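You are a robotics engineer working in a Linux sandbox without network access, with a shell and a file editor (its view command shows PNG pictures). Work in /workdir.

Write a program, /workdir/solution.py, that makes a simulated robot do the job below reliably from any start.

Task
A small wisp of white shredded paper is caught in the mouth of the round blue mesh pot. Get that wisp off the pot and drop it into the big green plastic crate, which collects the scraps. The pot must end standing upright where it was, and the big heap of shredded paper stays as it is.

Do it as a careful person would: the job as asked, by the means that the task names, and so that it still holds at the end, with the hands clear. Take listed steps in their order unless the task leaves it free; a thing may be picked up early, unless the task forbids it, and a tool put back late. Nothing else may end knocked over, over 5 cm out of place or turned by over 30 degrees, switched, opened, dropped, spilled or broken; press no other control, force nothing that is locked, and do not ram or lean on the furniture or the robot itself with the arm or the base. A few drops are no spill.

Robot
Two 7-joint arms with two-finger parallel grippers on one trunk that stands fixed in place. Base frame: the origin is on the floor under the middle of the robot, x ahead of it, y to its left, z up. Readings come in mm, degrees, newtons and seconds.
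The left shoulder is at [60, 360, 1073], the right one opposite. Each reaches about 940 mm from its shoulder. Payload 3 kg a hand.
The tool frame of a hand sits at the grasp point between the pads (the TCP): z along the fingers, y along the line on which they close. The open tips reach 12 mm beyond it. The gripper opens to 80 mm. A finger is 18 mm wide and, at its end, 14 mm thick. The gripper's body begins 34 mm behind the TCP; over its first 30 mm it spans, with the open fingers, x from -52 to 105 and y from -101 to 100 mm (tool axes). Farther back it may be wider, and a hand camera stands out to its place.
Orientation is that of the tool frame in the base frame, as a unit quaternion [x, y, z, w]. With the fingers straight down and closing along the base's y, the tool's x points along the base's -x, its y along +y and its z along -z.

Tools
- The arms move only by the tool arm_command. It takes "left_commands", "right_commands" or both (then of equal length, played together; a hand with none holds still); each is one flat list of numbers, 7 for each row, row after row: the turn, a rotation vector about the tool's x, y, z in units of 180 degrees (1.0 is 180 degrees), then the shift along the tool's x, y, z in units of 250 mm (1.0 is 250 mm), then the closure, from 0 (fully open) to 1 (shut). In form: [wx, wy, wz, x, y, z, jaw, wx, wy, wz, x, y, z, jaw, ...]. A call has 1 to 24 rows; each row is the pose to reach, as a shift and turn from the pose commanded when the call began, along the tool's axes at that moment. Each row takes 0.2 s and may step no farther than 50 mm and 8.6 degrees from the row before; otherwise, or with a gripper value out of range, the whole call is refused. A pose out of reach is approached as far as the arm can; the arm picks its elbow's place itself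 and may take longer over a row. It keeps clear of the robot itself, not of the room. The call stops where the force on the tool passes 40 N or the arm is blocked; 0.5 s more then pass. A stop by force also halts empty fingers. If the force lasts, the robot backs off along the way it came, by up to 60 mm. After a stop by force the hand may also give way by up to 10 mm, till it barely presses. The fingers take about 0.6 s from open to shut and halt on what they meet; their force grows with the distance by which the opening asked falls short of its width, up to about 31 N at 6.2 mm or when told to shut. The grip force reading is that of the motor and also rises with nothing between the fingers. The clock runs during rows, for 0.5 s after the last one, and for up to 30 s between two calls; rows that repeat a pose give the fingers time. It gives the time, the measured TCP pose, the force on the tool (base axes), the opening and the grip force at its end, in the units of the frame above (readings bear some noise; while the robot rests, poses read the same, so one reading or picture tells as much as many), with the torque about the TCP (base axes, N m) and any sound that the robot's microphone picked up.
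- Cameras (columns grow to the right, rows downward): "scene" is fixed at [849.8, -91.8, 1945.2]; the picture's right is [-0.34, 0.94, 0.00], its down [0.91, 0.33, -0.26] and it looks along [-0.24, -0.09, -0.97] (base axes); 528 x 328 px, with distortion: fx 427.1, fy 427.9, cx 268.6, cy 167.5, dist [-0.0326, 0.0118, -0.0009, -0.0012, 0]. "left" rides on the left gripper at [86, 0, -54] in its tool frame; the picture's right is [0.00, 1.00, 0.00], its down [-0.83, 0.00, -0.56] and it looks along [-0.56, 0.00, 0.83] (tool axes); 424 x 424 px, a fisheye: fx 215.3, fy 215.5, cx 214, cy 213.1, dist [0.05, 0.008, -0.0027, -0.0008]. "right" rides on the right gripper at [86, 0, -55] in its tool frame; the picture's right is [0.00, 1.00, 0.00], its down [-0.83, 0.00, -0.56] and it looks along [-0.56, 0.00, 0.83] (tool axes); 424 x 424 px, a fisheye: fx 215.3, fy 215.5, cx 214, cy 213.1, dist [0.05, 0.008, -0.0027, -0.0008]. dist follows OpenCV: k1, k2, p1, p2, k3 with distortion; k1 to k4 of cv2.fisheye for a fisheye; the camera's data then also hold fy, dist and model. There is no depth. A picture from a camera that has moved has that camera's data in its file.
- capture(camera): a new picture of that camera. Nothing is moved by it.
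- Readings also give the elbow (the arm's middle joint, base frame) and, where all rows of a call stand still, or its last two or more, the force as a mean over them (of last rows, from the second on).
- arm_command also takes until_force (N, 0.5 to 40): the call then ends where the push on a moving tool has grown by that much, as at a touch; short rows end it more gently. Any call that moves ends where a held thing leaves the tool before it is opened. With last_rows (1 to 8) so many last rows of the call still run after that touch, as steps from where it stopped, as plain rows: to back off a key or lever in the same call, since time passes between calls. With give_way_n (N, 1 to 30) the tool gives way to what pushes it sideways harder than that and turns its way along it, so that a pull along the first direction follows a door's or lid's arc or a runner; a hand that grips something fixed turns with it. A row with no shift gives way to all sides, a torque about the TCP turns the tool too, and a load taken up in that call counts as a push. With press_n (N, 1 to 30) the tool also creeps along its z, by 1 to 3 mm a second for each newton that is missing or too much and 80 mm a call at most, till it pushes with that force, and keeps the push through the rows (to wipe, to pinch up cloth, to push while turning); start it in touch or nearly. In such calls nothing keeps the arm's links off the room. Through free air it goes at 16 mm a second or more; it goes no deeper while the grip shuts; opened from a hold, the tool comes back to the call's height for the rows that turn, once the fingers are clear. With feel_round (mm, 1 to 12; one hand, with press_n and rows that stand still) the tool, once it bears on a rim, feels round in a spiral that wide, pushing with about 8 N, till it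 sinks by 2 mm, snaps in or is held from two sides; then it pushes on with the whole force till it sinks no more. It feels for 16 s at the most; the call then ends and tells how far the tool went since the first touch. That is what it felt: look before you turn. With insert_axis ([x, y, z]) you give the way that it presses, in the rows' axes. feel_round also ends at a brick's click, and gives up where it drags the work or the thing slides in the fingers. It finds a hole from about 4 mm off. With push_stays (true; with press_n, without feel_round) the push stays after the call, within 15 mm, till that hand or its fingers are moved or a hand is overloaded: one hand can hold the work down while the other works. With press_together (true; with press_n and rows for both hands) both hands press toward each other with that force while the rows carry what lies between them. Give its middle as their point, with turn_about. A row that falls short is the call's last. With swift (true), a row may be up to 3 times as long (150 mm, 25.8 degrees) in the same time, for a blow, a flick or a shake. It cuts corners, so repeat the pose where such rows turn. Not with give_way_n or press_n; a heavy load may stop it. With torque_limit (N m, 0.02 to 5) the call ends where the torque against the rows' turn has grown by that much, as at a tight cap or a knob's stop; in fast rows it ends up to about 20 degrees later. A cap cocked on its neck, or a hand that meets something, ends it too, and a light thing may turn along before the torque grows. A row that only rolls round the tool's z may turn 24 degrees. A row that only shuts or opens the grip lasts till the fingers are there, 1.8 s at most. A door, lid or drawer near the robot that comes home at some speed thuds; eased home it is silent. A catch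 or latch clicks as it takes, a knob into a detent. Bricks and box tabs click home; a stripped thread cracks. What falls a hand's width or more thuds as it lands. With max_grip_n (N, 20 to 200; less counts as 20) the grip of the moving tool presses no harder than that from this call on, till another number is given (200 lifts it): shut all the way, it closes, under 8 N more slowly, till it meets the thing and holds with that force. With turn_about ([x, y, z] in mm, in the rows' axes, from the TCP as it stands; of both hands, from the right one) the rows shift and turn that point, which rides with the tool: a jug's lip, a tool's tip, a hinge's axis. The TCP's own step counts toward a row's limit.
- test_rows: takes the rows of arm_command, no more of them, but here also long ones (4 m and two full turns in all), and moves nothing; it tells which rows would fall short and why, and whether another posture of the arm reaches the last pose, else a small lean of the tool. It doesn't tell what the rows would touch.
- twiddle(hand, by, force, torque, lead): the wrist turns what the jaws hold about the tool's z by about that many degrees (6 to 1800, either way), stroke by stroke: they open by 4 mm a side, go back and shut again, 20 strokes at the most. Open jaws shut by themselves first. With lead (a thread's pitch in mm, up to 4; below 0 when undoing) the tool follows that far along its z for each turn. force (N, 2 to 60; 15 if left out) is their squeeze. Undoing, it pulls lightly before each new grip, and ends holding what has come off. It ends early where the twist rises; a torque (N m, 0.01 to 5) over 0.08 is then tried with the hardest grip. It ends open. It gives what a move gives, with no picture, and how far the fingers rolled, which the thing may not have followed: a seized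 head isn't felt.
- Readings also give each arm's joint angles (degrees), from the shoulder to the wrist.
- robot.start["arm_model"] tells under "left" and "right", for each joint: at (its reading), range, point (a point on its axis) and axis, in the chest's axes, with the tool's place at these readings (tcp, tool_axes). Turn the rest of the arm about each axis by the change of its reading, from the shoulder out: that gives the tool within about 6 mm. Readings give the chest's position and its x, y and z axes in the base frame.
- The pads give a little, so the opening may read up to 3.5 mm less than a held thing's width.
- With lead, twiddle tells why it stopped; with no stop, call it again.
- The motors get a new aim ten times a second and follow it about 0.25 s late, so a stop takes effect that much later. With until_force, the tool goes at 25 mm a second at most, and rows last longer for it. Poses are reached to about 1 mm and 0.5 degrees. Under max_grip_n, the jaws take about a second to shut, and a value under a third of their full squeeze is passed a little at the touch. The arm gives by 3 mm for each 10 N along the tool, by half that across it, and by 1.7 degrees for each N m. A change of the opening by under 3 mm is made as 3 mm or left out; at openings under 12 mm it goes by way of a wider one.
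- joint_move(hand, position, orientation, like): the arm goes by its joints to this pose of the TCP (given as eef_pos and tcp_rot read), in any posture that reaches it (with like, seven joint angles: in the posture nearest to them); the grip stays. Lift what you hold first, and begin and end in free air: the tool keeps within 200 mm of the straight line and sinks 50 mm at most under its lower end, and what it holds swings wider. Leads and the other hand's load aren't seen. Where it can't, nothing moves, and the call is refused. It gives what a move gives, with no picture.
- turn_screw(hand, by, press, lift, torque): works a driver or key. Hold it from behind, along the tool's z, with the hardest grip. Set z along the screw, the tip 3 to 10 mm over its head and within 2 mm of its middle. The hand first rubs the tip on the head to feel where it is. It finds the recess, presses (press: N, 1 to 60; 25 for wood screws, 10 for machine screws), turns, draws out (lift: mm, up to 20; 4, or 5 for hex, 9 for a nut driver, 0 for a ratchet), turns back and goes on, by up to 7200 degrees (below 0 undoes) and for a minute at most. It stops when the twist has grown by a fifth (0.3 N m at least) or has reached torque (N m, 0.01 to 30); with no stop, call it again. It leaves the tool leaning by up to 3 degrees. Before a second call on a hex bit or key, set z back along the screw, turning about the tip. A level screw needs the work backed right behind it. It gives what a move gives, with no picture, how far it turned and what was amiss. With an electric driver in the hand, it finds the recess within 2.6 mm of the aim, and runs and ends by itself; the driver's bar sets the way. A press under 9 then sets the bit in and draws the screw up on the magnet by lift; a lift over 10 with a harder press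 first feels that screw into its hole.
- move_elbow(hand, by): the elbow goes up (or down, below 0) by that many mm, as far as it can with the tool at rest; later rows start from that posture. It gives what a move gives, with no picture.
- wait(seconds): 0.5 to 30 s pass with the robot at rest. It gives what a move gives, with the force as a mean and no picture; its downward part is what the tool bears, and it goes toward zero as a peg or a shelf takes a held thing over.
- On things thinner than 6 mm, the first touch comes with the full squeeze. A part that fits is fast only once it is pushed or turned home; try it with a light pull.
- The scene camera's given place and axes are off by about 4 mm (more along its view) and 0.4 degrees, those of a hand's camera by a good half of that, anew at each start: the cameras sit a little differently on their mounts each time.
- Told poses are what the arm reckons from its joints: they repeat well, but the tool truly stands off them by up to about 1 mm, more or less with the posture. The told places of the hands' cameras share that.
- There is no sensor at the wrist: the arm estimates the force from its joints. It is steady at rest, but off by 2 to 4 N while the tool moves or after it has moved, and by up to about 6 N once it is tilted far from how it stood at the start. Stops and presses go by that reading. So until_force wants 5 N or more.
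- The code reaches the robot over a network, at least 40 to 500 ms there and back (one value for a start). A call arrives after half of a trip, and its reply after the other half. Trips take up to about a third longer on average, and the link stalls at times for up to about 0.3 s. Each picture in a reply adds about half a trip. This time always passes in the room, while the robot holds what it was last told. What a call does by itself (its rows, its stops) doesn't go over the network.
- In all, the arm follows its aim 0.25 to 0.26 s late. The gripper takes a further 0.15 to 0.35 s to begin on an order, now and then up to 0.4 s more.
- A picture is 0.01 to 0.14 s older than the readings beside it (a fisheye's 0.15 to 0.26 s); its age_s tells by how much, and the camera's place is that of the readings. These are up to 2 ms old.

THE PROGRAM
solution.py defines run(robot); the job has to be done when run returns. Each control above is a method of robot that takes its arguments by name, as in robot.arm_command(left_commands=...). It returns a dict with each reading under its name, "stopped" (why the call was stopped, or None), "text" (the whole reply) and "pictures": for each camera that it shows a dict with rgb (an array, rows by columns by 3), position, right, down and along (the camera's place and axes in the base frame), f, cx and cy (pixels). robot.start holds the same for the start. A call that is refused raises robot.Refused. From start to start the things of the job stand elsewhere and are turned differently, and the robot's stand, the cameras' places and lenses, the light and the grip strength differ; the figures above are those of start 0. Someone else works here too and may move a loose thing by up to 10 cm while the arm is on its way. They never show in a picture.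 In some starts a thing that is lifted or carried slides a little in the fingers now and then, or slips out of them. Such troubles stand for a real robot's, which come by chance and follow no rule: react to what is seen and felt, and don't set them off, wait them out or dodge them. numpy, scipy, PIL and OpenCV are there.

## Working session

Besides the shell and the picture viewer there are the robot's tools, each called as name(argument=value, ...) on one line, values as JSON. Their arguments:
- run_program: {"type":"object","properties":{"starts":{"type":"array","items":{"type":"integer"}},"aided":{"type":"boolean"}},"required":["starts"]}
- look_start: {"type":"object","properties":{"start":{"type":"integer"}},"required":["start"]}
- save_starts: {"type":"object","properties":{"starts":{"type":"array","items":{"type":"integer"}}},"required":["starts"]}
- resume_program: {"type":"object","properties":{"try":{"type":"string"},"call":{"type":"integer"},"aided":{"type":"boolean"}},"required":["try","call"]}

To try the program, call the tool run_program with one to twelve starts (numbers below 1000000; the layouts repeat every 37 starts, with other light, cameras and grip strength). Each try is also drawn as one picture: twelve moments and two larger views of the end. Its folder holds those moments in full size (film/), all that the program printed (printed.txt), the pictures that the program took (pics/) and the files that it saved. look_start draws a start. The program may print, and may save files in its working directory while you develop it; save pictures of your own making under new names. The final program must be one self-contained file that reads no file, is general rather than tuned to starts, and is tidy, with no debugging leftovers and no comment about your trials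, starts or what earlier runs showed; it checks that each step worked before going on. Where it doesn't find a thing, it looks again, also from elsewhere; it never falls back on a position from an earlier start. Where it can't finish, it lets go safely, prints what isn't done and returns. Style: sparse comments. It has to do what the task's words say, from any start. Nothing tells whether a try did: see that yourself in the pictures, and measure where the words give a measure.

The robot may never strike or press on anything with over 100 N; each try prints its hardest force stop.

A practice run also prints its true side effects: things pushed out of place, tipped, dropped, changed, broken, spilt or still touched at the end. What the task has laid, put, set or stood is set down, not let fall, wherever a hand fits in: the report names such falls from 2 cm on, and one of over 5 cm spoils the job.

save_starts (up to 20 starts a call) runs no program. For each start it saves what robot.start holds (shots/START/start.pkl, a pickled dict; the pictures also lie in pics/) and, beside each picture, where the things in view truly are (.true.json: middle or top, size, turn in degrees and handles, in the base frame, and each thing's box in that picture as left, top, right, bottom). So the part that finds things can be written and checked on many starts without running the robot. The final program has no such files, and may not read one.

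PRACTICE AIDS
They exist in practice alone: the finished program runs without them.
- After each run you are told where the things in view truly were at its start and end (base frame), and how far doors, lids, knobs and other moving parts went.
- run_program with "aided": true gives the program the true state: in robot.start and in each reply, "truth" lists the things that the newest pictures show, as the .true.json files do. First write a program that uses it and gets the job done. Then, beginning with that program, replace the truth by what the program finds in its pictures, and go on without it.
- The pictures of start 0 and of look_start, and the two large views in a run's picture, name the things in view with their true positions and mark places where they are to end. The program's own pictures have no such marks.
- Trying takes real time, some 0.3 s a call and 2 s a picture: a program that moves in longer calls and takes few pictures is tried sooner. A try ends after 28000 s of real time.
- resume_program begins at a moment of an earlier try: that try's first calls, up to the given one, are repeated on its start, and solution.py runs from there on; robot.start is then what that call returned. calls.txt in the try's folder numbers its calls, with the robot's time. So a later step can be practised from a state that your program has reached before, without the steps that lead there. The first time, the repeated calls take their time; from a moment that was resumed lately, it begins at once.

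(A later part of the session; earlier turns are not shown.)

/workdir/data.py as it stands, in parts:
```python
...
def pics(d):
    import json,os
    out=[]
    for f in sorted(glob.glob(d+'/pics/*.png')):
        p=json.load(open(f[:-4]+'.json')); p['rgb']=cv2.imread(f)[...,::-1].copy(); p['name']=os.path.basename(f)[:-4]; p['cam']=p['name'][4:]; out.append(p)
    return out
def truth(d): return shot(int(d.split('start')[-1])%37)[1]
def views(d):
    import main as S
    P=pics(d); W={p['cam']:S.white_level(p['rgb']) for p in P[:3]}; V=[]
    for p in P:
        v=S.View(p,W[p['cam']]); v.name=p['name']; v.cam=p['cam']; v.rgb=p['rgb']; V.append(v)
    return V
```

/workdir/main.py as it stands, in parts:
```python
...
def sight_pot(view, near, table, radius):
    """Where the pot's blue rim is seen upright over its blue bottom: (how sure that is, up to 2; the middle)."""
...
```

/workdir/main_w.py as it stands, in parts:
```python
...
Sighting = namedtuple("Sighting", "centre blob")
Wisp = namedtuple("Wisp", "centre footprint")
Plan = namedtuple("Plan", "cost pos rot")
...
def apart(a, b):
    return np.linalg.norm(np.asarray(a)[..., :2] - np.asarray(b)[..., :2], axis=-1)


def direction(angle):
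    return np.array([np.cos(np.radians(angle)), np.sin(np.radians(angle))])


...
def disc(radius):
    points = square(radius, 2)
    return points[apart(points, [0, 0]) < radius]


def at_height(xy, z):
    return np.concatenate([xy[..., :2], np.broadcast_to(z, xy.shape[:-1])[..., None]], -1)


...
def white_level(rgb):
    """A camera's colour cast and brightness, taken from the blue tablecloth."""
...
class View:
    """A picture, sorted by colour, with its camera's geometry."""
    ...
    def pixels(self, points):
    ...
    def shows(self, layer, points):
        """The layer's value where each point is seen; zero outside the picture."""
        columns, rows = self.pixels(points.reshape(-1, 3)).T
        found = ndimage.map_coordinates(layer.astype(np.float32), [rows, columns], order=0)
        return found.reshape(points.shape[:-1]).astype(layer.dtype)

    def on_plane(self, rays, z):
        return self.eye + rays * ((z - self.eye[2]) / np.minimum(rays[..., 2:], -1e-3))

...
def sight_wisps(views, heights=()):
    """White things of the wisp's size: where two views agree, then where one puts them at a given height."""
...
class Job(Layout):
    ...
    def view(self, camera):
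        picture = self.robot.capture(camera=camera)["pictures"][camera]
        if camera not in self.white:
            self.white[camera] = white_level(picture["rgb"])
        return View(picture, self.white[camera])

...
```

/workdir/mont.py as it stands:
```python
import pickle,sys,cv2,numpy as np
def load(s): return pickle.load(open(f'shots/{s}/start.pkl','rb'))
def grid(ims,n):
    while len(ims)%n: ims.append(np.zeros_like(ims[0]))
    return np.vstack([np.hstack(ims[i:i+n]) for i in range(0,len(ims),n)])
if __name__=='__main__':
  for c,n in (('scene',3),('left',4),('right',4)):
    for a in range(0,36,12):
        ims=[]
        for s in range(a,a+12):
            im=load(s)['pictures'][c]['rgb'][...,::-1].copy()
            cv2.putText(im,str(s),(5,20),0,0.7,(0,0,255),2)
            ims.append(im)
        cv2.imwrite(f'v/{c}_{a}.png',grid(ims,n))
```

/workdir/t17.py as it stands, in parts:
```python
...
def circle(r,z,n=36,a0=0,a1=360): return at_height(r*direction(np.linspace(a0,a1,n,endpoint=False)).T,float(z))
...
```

run_program(starts=[2012,2013,2014,2015,2016,2017,2018,2019,2020,2021,2022,2023])

```text
start 2012: the program ran to its end; ended at 139 s after 76 calls; force stops 0; side effects: none; picture: runs/036_start2012/film.png
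truly, at the start (base frame, mm): wisp of shredded paper middle [730.0, 160.0, 865.0], turned -90.0 degrees; delivery crate middle [753.0, -133.0, 845.0], turned -152.0 degrees; pen pot middle [730.0, 160.0, 809.0], turned -90.0 degrees
truly, at the end (base frame, mm): wisp of shredded paper middle [704.0, -212.0, 792.0]; delivery crate middle [753.0, -133.0, 845.0], turned -152.0 degrees
truly, parts that move: upper blank right front tab turns from 90 (shut) to 0 (open) degrees: -0 at the start, -0 to -0 on the way, -0 at the end; lower blank right front tab turns from 90 (shut) to 0 (open) degrees: -0 at the start, -0 to -0 on the way, -0 at the end; tape roll turns from 0 (shut) to 360 (open) degrees: -0 at the start, -0 to -0 on the way, -0 at the end; upper blank right wall turns from 90 (shut) to 0 (open) degrees: 0 at the start, 0 to 0 on the way, 0 at the end
Setback: the wisp is not seen where it was
Done: the wisp lies in the crate and the pot stands in its place.

start 2013: the program ran to its end; ended at 112 s after 57 calls; force stops 0; side effects: none; picture: runs/036_start2013/film.png
truly, at the start (base frame, mm): wisp of shredded paper middle [680.0, 160.0, 865.0], turned -90.0 degrees; delivery crate middle [649.0, -306.0, 845.0], turned 79.0 degrees; pen pot middle [680.0, 160.0, 809.0], turned -90.0 degrees
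truly, at the end (base frame, mm): wisp of shredded paper middle [706.0, -303.0, 791.0]; delivery crate middle [649.0, -306.0, 845.0], turned 79.0 degrees
truly, parts that move: upper blank right front tab turns from 90 (shut) to 0 (open) degrees: -0 at the start, -0 to -0 on the way, -0 at the end; lower blank right front tab turns from 90 (shut) to 0 (open) degrees: -0 at the start, -0 to -0 on the way, -0 at the end; tape roll turns from 0 (shut) to 360 (open) degrees: -0 at the start, -0 to -0 on the way, -0 at the end; upper blank right wall turns from 90 (shut) to 0 (open) degrees: 0 at the start, 0 to 0 on the way, 0 at the end
Done: the wisp lies in the crate and the pot stands in its place.

start 2014: the program ran to its end; ended at 102 s after 56 calls; force stops 0; side effects: none; picture: runs/036_start2014/film.png
truly, at the start (base frame, mm): wisp of shredded paper middle [730.0, 160.0, 865.0], turned -90.0 degrees; delivery crate middle [745.0, -325.0, 845.0], turned 167.0 degrees; pen pot middle [730.0, 160.0, 809.0], turned -90.0 degrees
truly, at the end (base frame, mm): wisp of shredded paper middle [714.0, -304.0, 791.0]; delivery crate middle [745.0, -325.0, 845.0], turned 167.0 degrees
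Done: the wisp lies in the crate and the pot stands in its place.

start 2015: the program ran to its end; ended at 131 s after 57 calls; force stops 0; side effects: none; picture: runs/036_start2015/film.png
truly, at the start (base frame, mm): wisp of shredded paper middle [680.0, 160.0, 865.0], turned -90.0 degrees; delivery crate middle [704.0, -277.0, 845.0], turned 131.0 degrees; pen pot middle [680.0, 160.0, 809.0], turned -90.0 degrees
truly, at the end (base frame, mm): wisp of shredded paper middle [691.0, -258.0, 791.0]; delivery crate middle [704.0, -277.0, 845.0], turned 131.0 degrees
truly, parts that move: upper blank right front tab turns from 90 (shut) to 0 (open) degrees: -0 at the start, -0 to -0 on the way, -0 at the end; lower blank right front tab turns from 90 (shut) to 0 (open) degrees: -0 at the start, -0 to -0 on the way, -0 at the end; tape roll turns from 0 (shut) to 360 (open) degrees: -0 at the start, -0 to -0 on the way, -0 at the end; upper blank right wall turns from 90 (shut) to 0 (open) degrees: 0 at the start, 0 to 0 on the way, 0 at the end
Done: the wisp lies in the crate and the pot stands in its place.

start 2016: the program ran to its end; ended at 107 s after 56 calls; force stops 0; side effects: none; picture: runs/036_start2016/film.png
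truly, at the start (base frame, mm): wisp of shredded paper middle [730.0, 160.0, 865.0], turned -90.0 degrees; delivery crate middle [779.0, -201.0, 845.0], turned 21.0 degrees
truly, at the end (base frame, mm): wisp of shredded paper middle [780.0, -255.0, 791.0]; delivery crate middle [779.0, -201.0, 845.0], turned 21.0 degrees
truly, parts that move: upper blank right front tab turns from 90 (shut) to 0 (open) degrees: -0 at the start, -0 to -0 on the way, -0 at the end; lower blank right front tab turns from 90 (shut) to 0 (open) degrees: -0 at the start, -0 to -0 on the way, -0 at the end; upper blank right wall turns from 90 (shut) to 0 (open) degrees: 0 at the start, 0 to 0 on the way, 0 at the end; tape roll turns from 0 (shut) to 360 (open) degrees: -0 at the start, -0 to -0 on the way, -0 at the end
Done: the wisp lies in the crate and the pot stands in its place.

start 2017: the program ran to its end; ended at 97 s after 57 calls; force stops 0; side effects: none; picture: runs/036_start2017/film.png
truly, at the start (base frame, mm): wisp of shredded paper middle [630.0, 110.0, 865.0], turned -90.0 degrees; delivery crate middle [714.0, -189.0, 845.0], turned 95.0 degrees; pen pot middle [630.0, 110.0, 809.0], turned -90.0 degrees
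truly, at the end (base frame, mm): wisp of shredded paper middle [717.0, -139.0, 792.0]; delivery crate middle [714.0, -189.0, 845.0], turned 95.0 degrees
truly, parts that move: upper blank right front tab turns from 90 (shut) to 0 (open) degrees: -0 at the start, -0 to -0 on the way, -0 at the end; lower blank right front tab turns from 90 (shut) to 0 (open) degrees: -0 at the start, -0 to -0 on the way, -0 at the end; upper blank right wall turns from 90 (shut) to 0 (open) degrees: 0 at the start, 0 to 0 on the way, 0 at the end; lower blank right wall turns from 90 (shut) to 0 (open) degrees: 0 at the start, 0 to 0 on the way, 0 at the end; upper blank front wall turns from 90 (shut) to 0 (open) degrees: 0 at the start, 0 to 0 on the way, 0 at the end
Done: the wisp lies in the crate and the pot stands in its place.

start 2018: the program ran to its end; ended at 100 s after 58 calls; force stops 0; side effects: none; picture: runs/036_start2018/film.png
truly, at the start (base frame, mm): wisp of shredded paper middle [630.0, 160.0, 865.0], turned -90.0 degrees; delivery crate middle [633.0, -134.0, 845.0], turned 100.0 degrees; pen pot middle [630.0, 160.0, 809.0], turned -90.0 degrees
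truly, at the end (base frame, mm): wisp of shredded paper middle [620.0, -85.0, 792.0]; delivery crate middle [633.0, -134.0, 845.0], turned 100.0 degrees
truly, parts that move: upper blank right front tab turns from 90 (shut) to 0 (open) degrees: -0 at the start, -0 to -0 on the way, -0 at the end; lower blank right front tab turns from 90 (shut) to 0 (open) degrees: -0 at the start, -0 to -0 on the way, -0 at the end; tape roll turns from 0 (shut) to 360 (open) degrees: -0 at the start, -0 to -0 on the way, -0 at the end; upper blank right wall turns from 90 (shut) to 0 (open) degrees: 0 at the start, 0 to 0 on the way, 0 at the end
Done: the wisp lies in the crate and the pot stands in its place.

start 2019: the program ran to its end; ended at 91 s after 57 calls; force stops 0; side effects: none; picture: runs/036_start2019/film.png
truly, at the start (base frame, mm): wisp of shredded paper middle [680.0, 160.0, 865.0], turned -90.0 degrees; delivery crate middle [730.0, -203.0, 845.0], turned -123.0 degrees; pen pot middle [680.0, 160.0, 809.0], turned -90.0 degrees
truly, at the end (base frame, mm): wisp of shredded paper middle [790.0, -143.0, 792.0]; delivery crate middle [730.0, -203.0, 845.0], turned -123.0 degrees
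truly, parts that move: upper blank right front tab turns from 90 (shut) to 0 (open) degrees: -0 at the start, -0 to -0 on the way, -0 at the end; lower blank right front tab turns from 90 (shut) to 0 (open) degrees: -0 at the start, -0 to -0 on the way, -0 at the end; upper blank right wall turns from 90 (shut) to 0 (open) degrees: 0 at the start, 0 to 0 on the way, 0 at the end; tape roll turns from 0 (shut) to 360 (open) degrees: -0 at the start, -0 to -0 on the way, -0 at the end
Done: the wisp lies in the crate and the pot stands in its place.

start 2020: the program ran to its end; ended at 103 s after 58 calls; force stops 0; side effects: none; picture: runs/036_start2020/film.png
truly, at the start (base frame, mm): wisp of shredded paper middle [680.0, 210.0, 865.0], turned -90.0 degrees; delivery crate middle [721.0, -101.0, 845.0], turned -29.0 degrees; pen pot middle [680.0, 210.0, 809.0], turned -90.0 degrees
truly, at the end (base frame, mm): wisp of shredded paper middle [668.0, -70.0, 792.0]; delivery crate middle [721.0, -101.0, 845.0], turned -29.0 degrees
truly, parts that move: upper blank right front tab turns from 90 (shut) to 0 (open) degrees: -0 at the start, -0 to -0 on the way, -0 at the end; lower blank right front tab turns from 90 (shut) to 0 (open) degrees: -0 at the start, -0 to -0 on the way, -0 at the end; upper blank right wall turns from 90 (shut) to 0 (open) degrees: 0 at the start, 0 to 0 on the way, 0 at the end; tape roll turns from 0 (shut) to 360 (open) degrees: -0 at the start, -0 to -0 on the way, -0 at the end
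Done: the wisp lies in the crate and the pot stands in its place.

start 2021: the program ran to its end; ended at 105 s after 58 calls; force stops 0; side effects: none; picture: runs/036_start2021/film.png
truly, at the start (base frame, mm): wisp of shredded paper middle [630.0, 210.0, 865.0], turned -90.0 degrees; delivery crate middle [657.0, -208.0, 845.0], turned -157.0 degrees; pen pot middle [630.0, 210.0, 809.0], turned -90.0 degrees
truly, at the end (base frame, mm): wisp of shredded paper middle [614.0, -226.0, 791.0]; delivery crate middle [657.0, -208.0, 845.0], turned -157.0 degrees
truly, parts that move: upper blank right front tab turns from 90 (shut) to 0 (open) degrees: -0 at the start, -0 to -0 on the way, -0 at the end; lower blank right front tab turns from 90 (shut) to 0 (open) degrees: -0 at the start, -0 to -0 on the way, -0 at the end; tape roll turns from 0 (shut) to 360 (open) degrees: -0 at the start, -0 to -0 on the way, -0 at the end; upper blank right wall turns from 90 (shut) to 0 (open) degrees: 0 at the start, 0 to 0 on the way, 0 at the end
Done: the wisp lies in the crate and the pot stands in its place.

start 2022: the program ran to its end; ended at 105 s after 57 calls; force stops 0; side effects: none; picture: runs/036_start2022/film.png
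truly, at the start (base frame, mm): wisp of shredded paper middle [680.0, 160.0, 865.0], turned -90.0 degrees; delivery crate middle [703.0, -193.0, 845.0], turned 22.0 degrees; pen pot middle [680.0, 160.0, 809.0], turned -90.0 degrees
truly, at the end (base frame, mm): wisp of shredded paper middle [681.0, -218.0, 792.0]; delivery crate middle [703.0, -193.0, 845.0], turned 22.0 degrees
truly, parts that move: upper blank right front tab turns from 90 (shut) to 0 (open) degrees: -0 at the start, -0 to -0 on the way, -0 at the end; lower blank right front tab turns from 90 (shut) to 0 (open) degrees: -0 at the start, -0 to -0 on the way, -0 at the end; tape roll turns from 0 (shut) to 360 (open) degrees: -0 at the start, -0 to -0 on the way, -0 at the end; upper blank right wall turns from 90 (shut) to 0 (open) degrees: 0 at the start, 0 to 0 on the way, 0 at the end
Done: the wisp lies in the crate and the pot stands in its place.

start 2023: the program ran to its end; ended at 106 s after 58 calls; force stops 0; side effects: none; picture: runs/036_start2023/film.png
truly, at the start (base frame, mm): wisp of shredded paper middle [680.0, 160.0, 865.0], turned -90.0 degrees; delivery crate middle [731.0, -110.0, 845.0], turned -22.0 degrees
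truly, at the end (base frame, mm): wisp of shredded paper middle [660.0, -79.0, 790.0]; delivery crate middle [731.0, -110.0, 845.0], turned -22.0 degrees
truly, parts that move: upper blank right front tab turns from 90 (shut) to 0 (open) degrees: -0 at the start, -0 to -0 on the way, -0 at the end; lower blank right front tab turns from 90 (shut) to 0 (open) degrees: -0 at the start, -0 to -0 on the way, -0 at the end; tape roll turns from 0 (shut) to 360 (open) degrees: -0 at the start, -0 to -0 on the way, -0 at the end; upper blank right wall turns from 90 (shut) to 0 (open) degrees: 0 at the start, 0 to 0 on the way, 0 at the end
Done: the wisp lies in the crate and the pot stands in its place.
```

```bash
cd /workdir && cat > t39.py <<'EOF'
import cv2,numpy as np,main as S,data,sys
from mont import grid
ims=[]
for r in('runs/035_start2004','runs/036_start2012'):
    P=data.views(r); T=data.truth(r); c0=np.array(T['wis']['centre'])
    idx=[k for k in range(6,len(P)-2) if P[k].cam==P[k+1].cam!='scene' and P[k+2].cam=='scene']
    print(r,[v.name for v in P]); 
    for i in idx[:2]:
        c,b=min(S.sight_wisps(P[i:i+2]),key=lambda s:S.apart(s.centre,c0)); fp=b.view.on_plane(b.rays,c[2])[:,:2]
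        v=P[i+8]; around=S.at_height(c[:2]+S.disc(60),c[2]); paper=around[v.shows(v.pale,around)]
        print(' ',v.name,'eye',v.eye.round(),'centre',c.round(1),'footprint',fp.mean(0).round(1),len(fp),'paper',len(paper),paper.mean(0).round(1),S.apart(paper.mean(0),fp.mean(0)).round(1))
        if i==idx[0]:
            for w in (P[i],P[i+1],v):
                im=w.rgb[...,::-1].copy()
                ring=S.at_height(c[:2]+60*S.direction(np.arange(0,360,4)).T,c[2])
                for u in w.pixels(ring): cv2.circle(im,(int(u[0]),int(u[1])),1,(0,0,255),-1)
                cv2.putText(im,r[-4:]+' '+w.name,(5,20),0,0.6,(0,0,255),2); ims.append(im)
            ims.append(np.dstack([v.pale*255]*3).astype(np.uint8))
cv2.imwrite('v/f.png',grid(ims,4))
EOF
python t39.py
```

```text
runs/035_start2004 ['000_left', '000_right', '000_scene', '001_scene', '002_left', '003_right', '004_scene', '005_left', '006_right', '010_scene', '011_left', '012_right', '019_scene', '020_left', '021_right', '024_left', '026_left', '027_scene', '028_left', '029_right', '032_scene', '033_left', '034_right', '036_left', '039_scene', '040_left', '041_right', '044_left', '046_left', '047_scene', '048_left', '049_right', '051_scene', '052_left', '053_right', '055_left', '061_left', '063_left', '065_left', '068_scene', '069_left', '070_right', '073_scene', '074_left', '075_right', '084_scene', '085_left', '086_right', '088_left']
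  036_left eye [587. 170. 989.] centre [674.2 168.6 889. ] footprint [673.1 168.5] 1319 paper 577 [663.9 159.6 889. ] 12.8
  055_left eye [696. 234. 986.] centre [674.  158.6 868.6] footprint [670.9 158.1] 1819 paper 709 [674.8 155.6 868.6] 4.6
runs/036_start2012 ['000_left', '000_right', '000_scene', '001_scene', '002_left', '003_right', '004_scene', '005_left', '006_right', '010_scene', '011_left', '012_right', '019_scene', '020_left', '021_right', '024_left', '026_left', '027_scene', '028_left', '029_right', '033_scene', '034_left', '035_right', '037_left', '040_scene', '041_left', '042_right', '046_left', '048_left', '049_scene', '050_left', '051_right', '054_scene', '055_left', '056_right', '058_left', '064_left', '066_left', '069_left', '071_scene', '072_left', '073_right', '076_scene', '077_left', '078_right', '085_scene', '086_left', '087_right', '089_left']
  037_left eye [688.  85. 985.] centre [726.5 163.5 882.9] footprint [727.1 163.6] 3409 paper 706 [722.9 150.7 882.9] 13.6
  058_left eye [740. 245. 986.] centre [726.6 162.7 878.2] footprint [727.4 162.8] 3616 paper 699 [726.2 157.  878.2] 5.9
```

View /workdir/v/f.png

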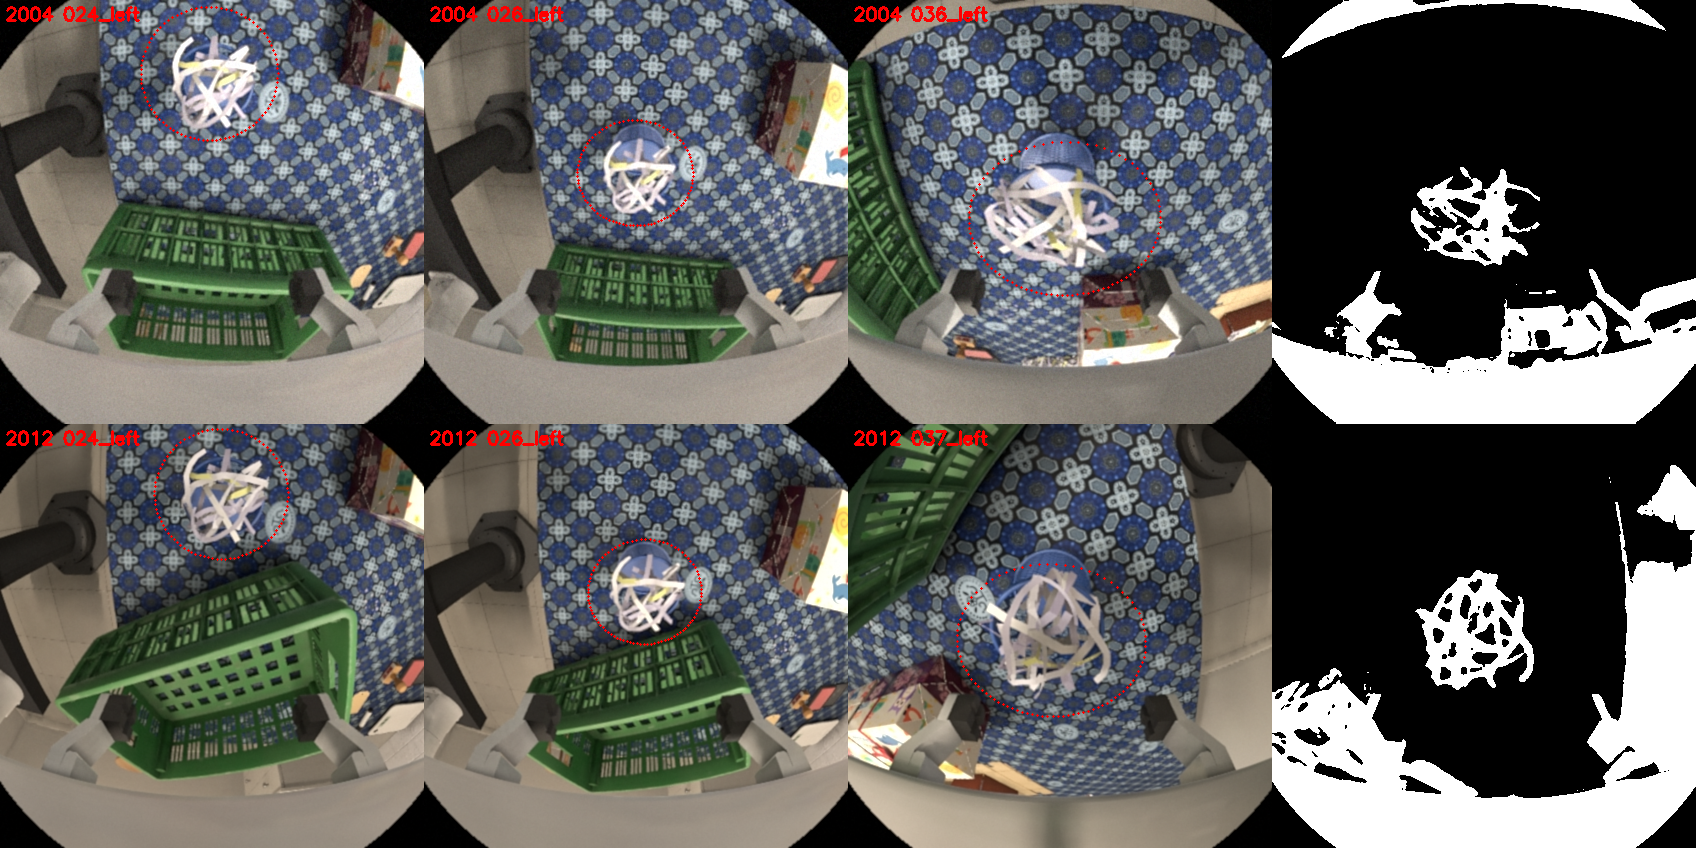

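```bash
cd /workdir && cat > t40.py <<'EOF'
import glob,numpy as np,main as S,data,pickle
out=[]
for r in sorted(glob.glob('runs/02[789]_*')+glob.glob('runs/030_*')+glob.glob('runs/03[56]_*')):
    Q=data.pics(r); W={p['cam']:S.white_level(p['rgb']) for p in Q[:3]}; c0=np.array(data.truth(r)['wis']['centre'])
    i=next(k for k in range(6,len(Q)-2) if Q[k]['cam']==Q[k+1]['cam']!='scene' and Q[k+2]['cam']=='scene')
    j=next(k for k in range(i+5,len(Q)) if Q[k]['cam']==Q[i]['cam'] and Q[k]['position'][2]<1010)
    a,b,v=[S.View(Q[k],W[Q[k]['cam']]) for k in(i,i+1,j)]
    c,bl=min(S.sight_wisps([a,b]),key=lambda s:S.apart(s.centre,c0)); row=[int(r.split('start')[-1]),c[2]]
    for z in (c[2],min(c[2],868.)):
        cc=bl.view.on_plane(bl.ray,z) if z!=c[2] else c
        fp=bl.view.on_plane(bl.rays,z)[:,:2]; around=S.at_height(cc[:2]+S.disc(60),z); paper=around[v.shows(v.pale,around)]
        row+=[S.apart(paper.mean(0),fp.mean(0)),S.apart(np.percentile(fp,[1,99],axis=0).mean(0),c0)]
    out.append(row)
out=np.array(out); np.set_printoptions(precision=1,suppress=True,linewidth=200)
print(len(out)); print('pct      z, check, place err | capped: check, place err'); print(np.percentile(out[:,1:],[0,10,50,90,97,100],axis=0)); print(out[np.argsort(-out[:,2])[:8]])
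EOF
python t40.py
```

```text
61
pct      z, check, place err | capped: check, place err
[[867.2   2.    0.5   3.7   0.5]
 [871.7   2.9   1.3   5.4   1.4]
 [874.2   5.    3.1   9.3   3.1]
 [877.7   6.8   5.6  11.8   5.6]
 [879.5  11.5   6.7  13.7   6.8]
 [889.   13.6   7.8  15.4   8.3]]
[[2012.   882.9   13.6    3.3    3.8    3.1]
 [2004.   889.    12.8    7.8   14.     8.3]
 [1032.   877.4   11.1    3.3    5.4    3.4]
 [1033.   873.5    8.4    1.8   13.     1.8]
 [1031.   872.2    7.2    4.8   10.7    4.9]
 [2009.   874.4    6.9    0.6   11.8    0.7]
 [1029.   871.2    6.8    3.7    9.8    3.7]
 [1028.   871.4    6.6    3.9    9.4    4. ]]
```

run_program(starts=[2024,2025,2026,2027,2028,2029,2030,2031,2032,2033,2034,2035])

```text
start 2024: the program ran to its end; ended at 102 s after 57 calls; force stops 0; side effects: none; picture: runs/037_start2024/film.png
truly, at the start (base frame, mm): wisp of shredded paper middle [680.0, 160.0, 865.0], turned -90.0 degrees; delivery crate middle [685.0, -271.0, 845.0], turned -126.0 degrees
truly, at the end (base frame, mm): wisp of shredded paper middle [686.0, -295.0, 792.0]; delivery crate middle [685.0, -271.0, 845.0], turned -126.0 degrees
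truly, parts that move: upper blank right front tab turns from 90 (shut) to 0 (open) degrees: -0 at the start, -0 to -0 on the way, -0 at the end; lower blank right front tab turns from 90 (shut) to 0 (open) degrees: -0 at the start, -0 to -0 on the way, -0 at the end; tape roll turns from 0 (shut) to 360 (open) degrees: -0 at the start, -0 to -0 on the way, -0 at the end; upper blank right wall turns from 90 (shut) to 0 (open) degrees: 0 at the start, 0 to 0 on the way, 0 at the end
Done: the wisp lies in the crate and the pot stands in its place.

start 2025: the program ran to its end; ended at 102 s after 58 calls; force stops 0; side effects: none; picture: runs/037_start2025/film.png
truly, at the start (base frame, mm): wisp of shredded paper middle [680.0, 210.0, 865.0], turned -90.0 degrees; delivery crate middle [676.0, -109.0, 845.0], turned 97.0 degrees; pen pot middle [680.0, 210.0, 809.0], turned -90.0 degrees
truly, at the end (base frame, mm): wisp of shredded paper middle [663.0, -61.0, 791.0]; delivery crate middle [676.0, -109.0, 845.0], turned 97.0 degrees
truly, parts that move: upper blank right front tab turns from 90 (shut) to 0 (open) degrees: -0 at the start, -0 to -0 on the way, -0 at the end; lower blank right front tab turns from 90 (shut) to 0 (open) degrees: -0 at the start, -0 to -0 on the way, -0 at the end; tape roll turns from 0 (shut) to 360 (open) degrees: -0 at the start, -0 to -0 on the way, -0 at the end; upper blank right wall turns from 90 (shut) to 0 (open) degrees: 0 at the start, 0 to 0 on the way, 0 at the end; lower blank right wall turns from 90 (shut) to 0 (open) degrees: 0 at the start, 0 to 0 on the way, 0 at the end
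Done: the wisp lies in the crate and the pot stands in its place.

start 2026: the program ran to its end; ended at 116 s after 60 calls; force stops 0; side effects: none; picture: runs/037_start2026/film.png
truly, at the start (base frame, mm): wisp of shredded paper middle [630.0, 160.0, 865.0], turned -90.0 degrees; delivery crate middle [643.0, -135.0, 845.0], turned 15.0 degrees; pen pot middle [630.0, 160.0, 809.0], turned -90.0 degrees
truly, at the end (base frame, mm): wisp of shredded paper middle [646.0, -131.0, 789.0]; delivery crate middle [643.0, -135.0, 845.0], turned 15.0 degrees
truly, parts that move: upper blank right front tab turns from 90 (shut) to 0 (open) degrees: -0 at the start, -0 to -0 on the way, -0 at the end; lower blank right front tab turns from 90 (shut) to 0 (open) degrees: -0 at the start, -0 to -0 on the way, -0 at the end; tape roll turns from 0 (shut) to 360 (open) degrees: -0 at the start, -0 to -0 on the way, -0 at the end; upper blank right wall turns from 90 (shut) to 0 (open) degrees: 0 at the start, 0 to 0 on the way, 0 at the end; lower blank right wall turns from 90 (shut) to 0 (open) degrees: 0 at the start, 0 to 0 on the way, 0 at the end
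Done: the wisp lies in the crate and the pot stands in its place.

start 2027: the program ran to its end; ended at 115 s after 58 calls; force stops 0; side effects: none; picture: runs/037_start2027/film.png
truly, at the start (base frame, mm): wisp of shredded paper middle [680.0, 210.0, 865.0], turned -90.0 degrees; delivery crate middle [703.0, -140.0, 845.0], turned 11.0 degrees; pen pot middle [680.0, 210.0, 809.0], turned -90.0 degrees
truly, at the end (base frame, mm): wisp of shredded paper middle [681.0, -140.0, 791.0]; delivery crate middle [703.0, -140.0, 845.0], turned 11.0 degrees
truly, parts that move: upper blank right front tab turns from 90 (shut) to 0 (open) degrees: -0 at the start, -0 to -0 on the way, -0 at the end; lower blank right front tab turns from 90 (shut) to 0 (open) degrees: -0 at the start, -0 to -0 on the way, -0 at the end; tape roll turns from 0 (shut) to 360 (open) degrees: -0 at the start, -0 to -0 on the way, -0 at the end; upper blank right wall turns from 90 (shut) to 0 (open) degrees: 0 at the start, 0 to 0 on the way, 0 at the end
Done: the wisp lies in the crate and the pot stands in its place.

start 2028: the program ran to its end; ended at 103 s after 57 calls; force stops 0; side effects: none; picture: runs/037_start2028/film.png
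truly, at the start (base frame, mm): wisp of shredded paper middle [680.0, 110.0, 865.0], turned -90.0 degrees; delivery crate middle [739.0, -202.0, 845.0], turned -118.0 degrees; pen pot middle [680.0, 110.0, 809.0], turned -90.0 degrees
truly, at the end (base frame, mm): wisp of shredded paper middle [781.0, -193.0, 789.0]; delivery crate middle [739.0, -202.0, 845.0], turned -118.0 degrees
truly, parts that move: upper blank right front tab turns from 90 (shut) to 0 (open) degrees: -0 at the start, -0 to -0 on the way, -0 at the end; lower blank right front tab turns from 90 (shut) to 0 (open) degrees: -0 at the start, -0 to -0 on the way, -0 at the end; upper blank right wall turns from 90 (shut) to 0 (open) degrees: 0 at the start, 0 to 0 on the way, 0 at the end; upper blank front wall turns from 90 (shut) to 0 (open) degrees: 0 at the start, 0 to 0 on the way, 0 at the end
Done: the wisp lies in the crate and the pot stands in its place.

start 2029: the program ran to its end; ended at 111 s after 57 calls; force stops 0; side effects: none; picture: runs/037_start2029/film.png
truly, at the start (base frame, mm): wisp of shredded paper middle [630.0, 210.0, 865.0], turned -90.0 degrees; delivery crate middle [709.0, -230.0, 845.0], turned 1.0 degrees; pen pot middle [630.0, 210.0, 809.0], turned -90.0 degrees
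truly, at the end (base frame, mm): wisp of shredded paper middle [664.0, -237.0, 792.0]; delivery crate middle [709.0, -230.0, 845.0], turned 1.0 degrees
Done: the wisp lies in the crate and the pot stands in its place.

start 2030: the program ran to its end; ended at 109 s after 58 calls; force stops 0; side effects: none; picture: runs/037_start2030/film.png
truly, at the start (base frame, mm): wisp of shredded paper middle [630.0, 160.0, 865.0], turned -90.0 degrees; delivery crate middle [662.0, -326.0, 845.0], turned 10.0 degrees; pen pot middle [630.0, 160.0, 809.0], turned -90.0 degrees
truly, at the end (base frame, mm): wisp of shredded paper middle [710.0, -308.0, 786.0]; delivery crate middle [662.0, -326.0, 845.0], turned 10.0 degrees
Done: the wisp lies in the crate and the pot stands in its place.

start 2031: the program ran to its end; ended at 119 s after 60 calls; force stops 0; side effects: none; picture: runs/037_start2031/film.png
truly, at the start (base frame, mm): wisp of shredded paper middle [730.0, 210.0, 865.0], turned -90.0 degrees; delivery crate middle [762.0, -81.0, 845.0], turned -5.0 degrees
truly, at the end (base frame, mm): wisp of shredded paper middle [736.0, -94.0, 789.0]; delivery crate middle [762.0, -81.0, 845.0], turned -5.0 degrees
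truly, parts that move: upper blank right front tab turns from 90 (shut) to 0 (open) degrees: -0 at the start, -0 to -0 on the way, -0 at the end; lower blank right front tab turns from 90 (shut) to 0 (open) degrees: -0 at the start, -0 to -0 on the way, -0 at the end; tape roll turns from 0 (shut) to 360 (open) degrees: -0 at the start, -0 to -0 on the way, -0 at the end; upper blank right wall turns from 90 (shut) to 0 (open) degrees: 0 at the start, 0 to 0 on the way, 0 at the end
Done: the wisp lies in the crate and the pot stands in its place.

start 2032: the program ran to its end; ended at 123 s after 58 calls; force stops 0; side effects: none; picture: runs/037_start2032/film.png
truly, at the start (base frame, mm): wisp of shredded paper middle [630.0, 210.0, 865.0], turned -90.0 degrees; delivery crate middle [659.0, -193.0, 845.0], turned 20.0 degrees; pen pot middle [630.0, 210.0, 809.0], turned -90.0 degrees
truly, at the end (base frame, mm): wisp of shredded paper middle [629.0, -201.0, 792.0]; delivery crate middle [659.0, -193.0, 845.0], turned 20.0 degrees
truly, parts that move: upper blank right front tab turns from 90 (shut) to 0 (open) degrees: -0 at the start, -0 to -0 on the way, -0 at the end; lower blank right front tab turns from 90 (shut) to 0 (open) degrees: -0 at the start, -0 to -0 on the way, -0 at the end; tape roll turns from 0 (shut) to 360 (open) degrees: -0 at the start, -0 to -0 on the way, -0 at the end; upper blank right wall turns from 90 (shut) to 0 (open) degrees: 0 at the start, 0 to 0 on the way, 0 at the end; upper blank front wall turns from 90 (shut) to 0 (open) degrees: 0 at the start, 0 to 0 on the way, 0 at the end
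Done: the wisp lies in the crate and the pot stands in its place.

start 2033: the program ran to its end; ended at 104 s after 56 calls; force stops 0; side effects: none; picture: runs/037_start2033/film.png
truly, at the start (base frame, mm): wisp of shredded paper middle [730.0, 160.0, 865.0], turned -90.0 degrees; delivery crate middle [766.0, -232.0, 845.0], turned -137.0 degrees; pen pot middle [730.0, 160.0, 809.0], turned -90.0 degrees
truly, at the end (base frame, mm): wisp of shredded paper middle [766.0, -295.0, 792.0]; delivery crate middle [766.0, -232.0, 845.0], turned -137.0 degrees
truly, parts that move: upper blank right front tab turns from 90 (shut) to 0 (open) degrees: -0 at the start, -0 to -0 on the way, -0 at the end; lower blank right front tab turns from 90 (shut) to 0 (open) degrees: -0 at the start, -0 to -0 on the way, -0 at the end; tape roll turns from 0 (shut) to 360 (open) degrees: -0 at the start, -0 to -0 on the way, -0 at the end; upper blank right wall turns from 90 (shut) to 0 (open) degrees: 0 at the start, 0 to 0 on the way, 0 at the end
Done: the wisp lies in the crate and the pot stands in its place.

start 2034: the program ran to its end; ended at 104 s after 58 calls; force stops 0; side effects: none; picture: runs/037_start2034/film.png
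truly, at the start (base frame, mm): wisp of shredded paper middle [630.0, 210.0, 865.0], turned -90.0 degrees; delivery crate middle [622.0, -94.0, 845.0], turned -6.0 degrees; pen pot middle [630.0, 210.0, 809.0], turned -90.0 degrees
truly, at the end (base frame, mm): wisp of shredded paper middle [577.0, -81.0, 791.0]; delivery crate middle [622.0, -94.0, 845.0], turned -6.0 degrees
truly, parts that move: upper blank right front tab turns from 90 (shut) to 0 (open) degrees: -0 at the start, -0 to -0 on the way, -0 at the end; lower blank right front tab turns from 90 (shut) to 0 (open) degrees: -0 at the start, -0 to -0 on the way, -0 at the end; tape roll turns from 0 (shut) to 360 (open) degrees: -0 at the start, -0 to -0 on the way, -0 at the end; upper blank right wall turns from 90 (shut) to 0 (open) degrees: 0 at the start, 0 to 0 on the way, 0 at the end
Done: the wisp lies in the crate and the pot stands in its place.

start 2035: the program ran to its end; ended at 96 s after 57 calls; force stops 0; side effects: none; picture: runs/037_start2035/film.png
truly, at the start (base frame, mm): wisp of shredded paper middle [680.0, 160.0, 865.0], turned -90.0 degrees; delivery crate middle [760.0, -242.0, 845.0], turned -65.0 degrees; pen pot middle [680.0, 160.0, 809.0], turned -90.0 degrees
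truly, at the end (base frame, mm): wisp of shredded paper middle [821.0, -269.0, 792.0]; delivery crate middle [760.0, -242.0, 845.0], turned -65.0 degrees
truly, parts that move: upper blank right front tab turns from 90 (shut) to 0 (open) degrees: -0 at the start, -0 to -0 on the way, -0 at the end; lower blank right front tab turns from 90 (shut) to 0 (open) degrees: -0 at the start, -0 to -0 on the way, -0 at the end; tape roll turns from 0 (shut) to 360 (open) degrees: -0 at the start, -0 to -0 on the way, -0 at the end; upper blank right wall turns from 90 (shut) to 0 (open) degrees: 0 at the start, 0 to 0 on the way, 0 at the end
Done: the wisp lies in the crate and the pot stands in its place.
```

run_program(starts=[2036])

```text
start 2036: the program ran to its end; ended at 115 s after 57 calls; force stops 0; side effects: none; picture: runs/038_start2036/film.png
truly, at the start (base frame, mm): wisp of shredded paper middle [680.0, 110.0, 865.0], turned -90.0 degrees; delivery crate middle [686.0, -270.0, 845.0], turned 81.0 degrees; pen pot middle [680.0, 110.0, 809.0], turned -90.0 degrees
truly, at the end (base frame, mm): wisp of shredded paper middle [675.0, -165.0, 785.0]; delivery crate middle [686.0, -270.0, 845.0], turned 81.0 degrees
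truly, parts that move: upper blank right front tab turns from 90 (shut) to 0 (open) degrees: -0 at the start, -0 to -0 on the way, -0 at the end; lower blank right front tab turns from 90 (shut) to 0 (open) degrees: -0 at the start, -0 to -0 on the way, -0 at the end; upper blank right wall turns from 90 (shut) to 0 (open) degrees: 0 at the start, 0 to 0 on the way, 0 at the end; upper blank front wall turns from 90 (shut) to 0 (open) degrees: 0 at the start, 0 to 0 on the way, 0 at the end
Done: the wisp lies in the crate and the pot stands in its place.
```

```bash
cd /workdir && md5sum solution.py main.py runs/03[5-8]_start20{00,12,24,36}/solution.py 2>/dev/null; cat > t41.py <<'EOF'
import glob,numpy as np,main as S,data
# the pot's place in the last hand picture against its true place at the start
o=[]
for r in sorted(glob.glob('runs/03[5-8]_*')):
    Q=data.pics(r); W={p['cam']:S.white_level(p['rgb']) for p in Q[:3]}; c0=np.array(data.truth(r)['wis']['centre'])
    s,m=S.sight_pot(S.View(Q[-1],W[Q[-1]['cam']]),c0,760.,60); o.append((s,S.apart(m,c0)))
o=np.array(o); print(len(o),'upright score min',o[:,0].min().round(2),'offset mm median/max',np.median(o[:,1]).round(1),o[:,1].max().round(1))
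EOF
python t41.py
```

```text
fd56652a1aa06e8caa363eab6be21845  solution.py
fd56652a1aa06e8caa363eab6be21845  main.py
fd56652a1aa06e8caa363eab6be21845  runs/035_start2000/solution.py
fd56652a1aa06e8caa363eab6be21845  runs/036_start2012/solution.py
fd56652a1aa06e8caa363eab6be21845  runs/037_start2024/solution.py
fd56652a1aa06e8caa363eab6be21845  runs/038_start2036/solution.py
37 upright score min 1.71 offset mm median/max 2.8 5.0
```

View /workdir/runs/038_start2036/film.png

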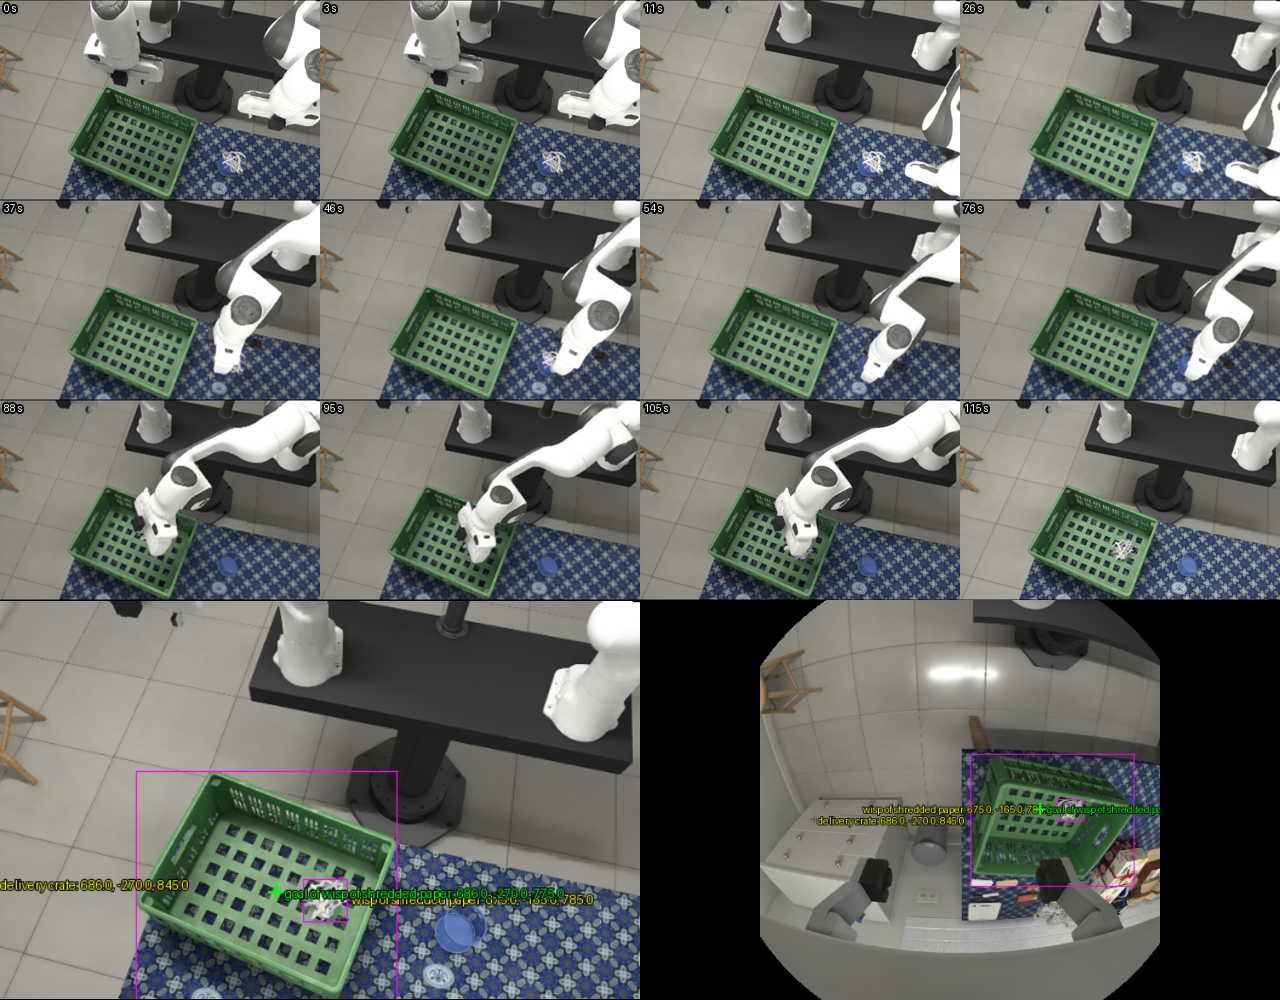

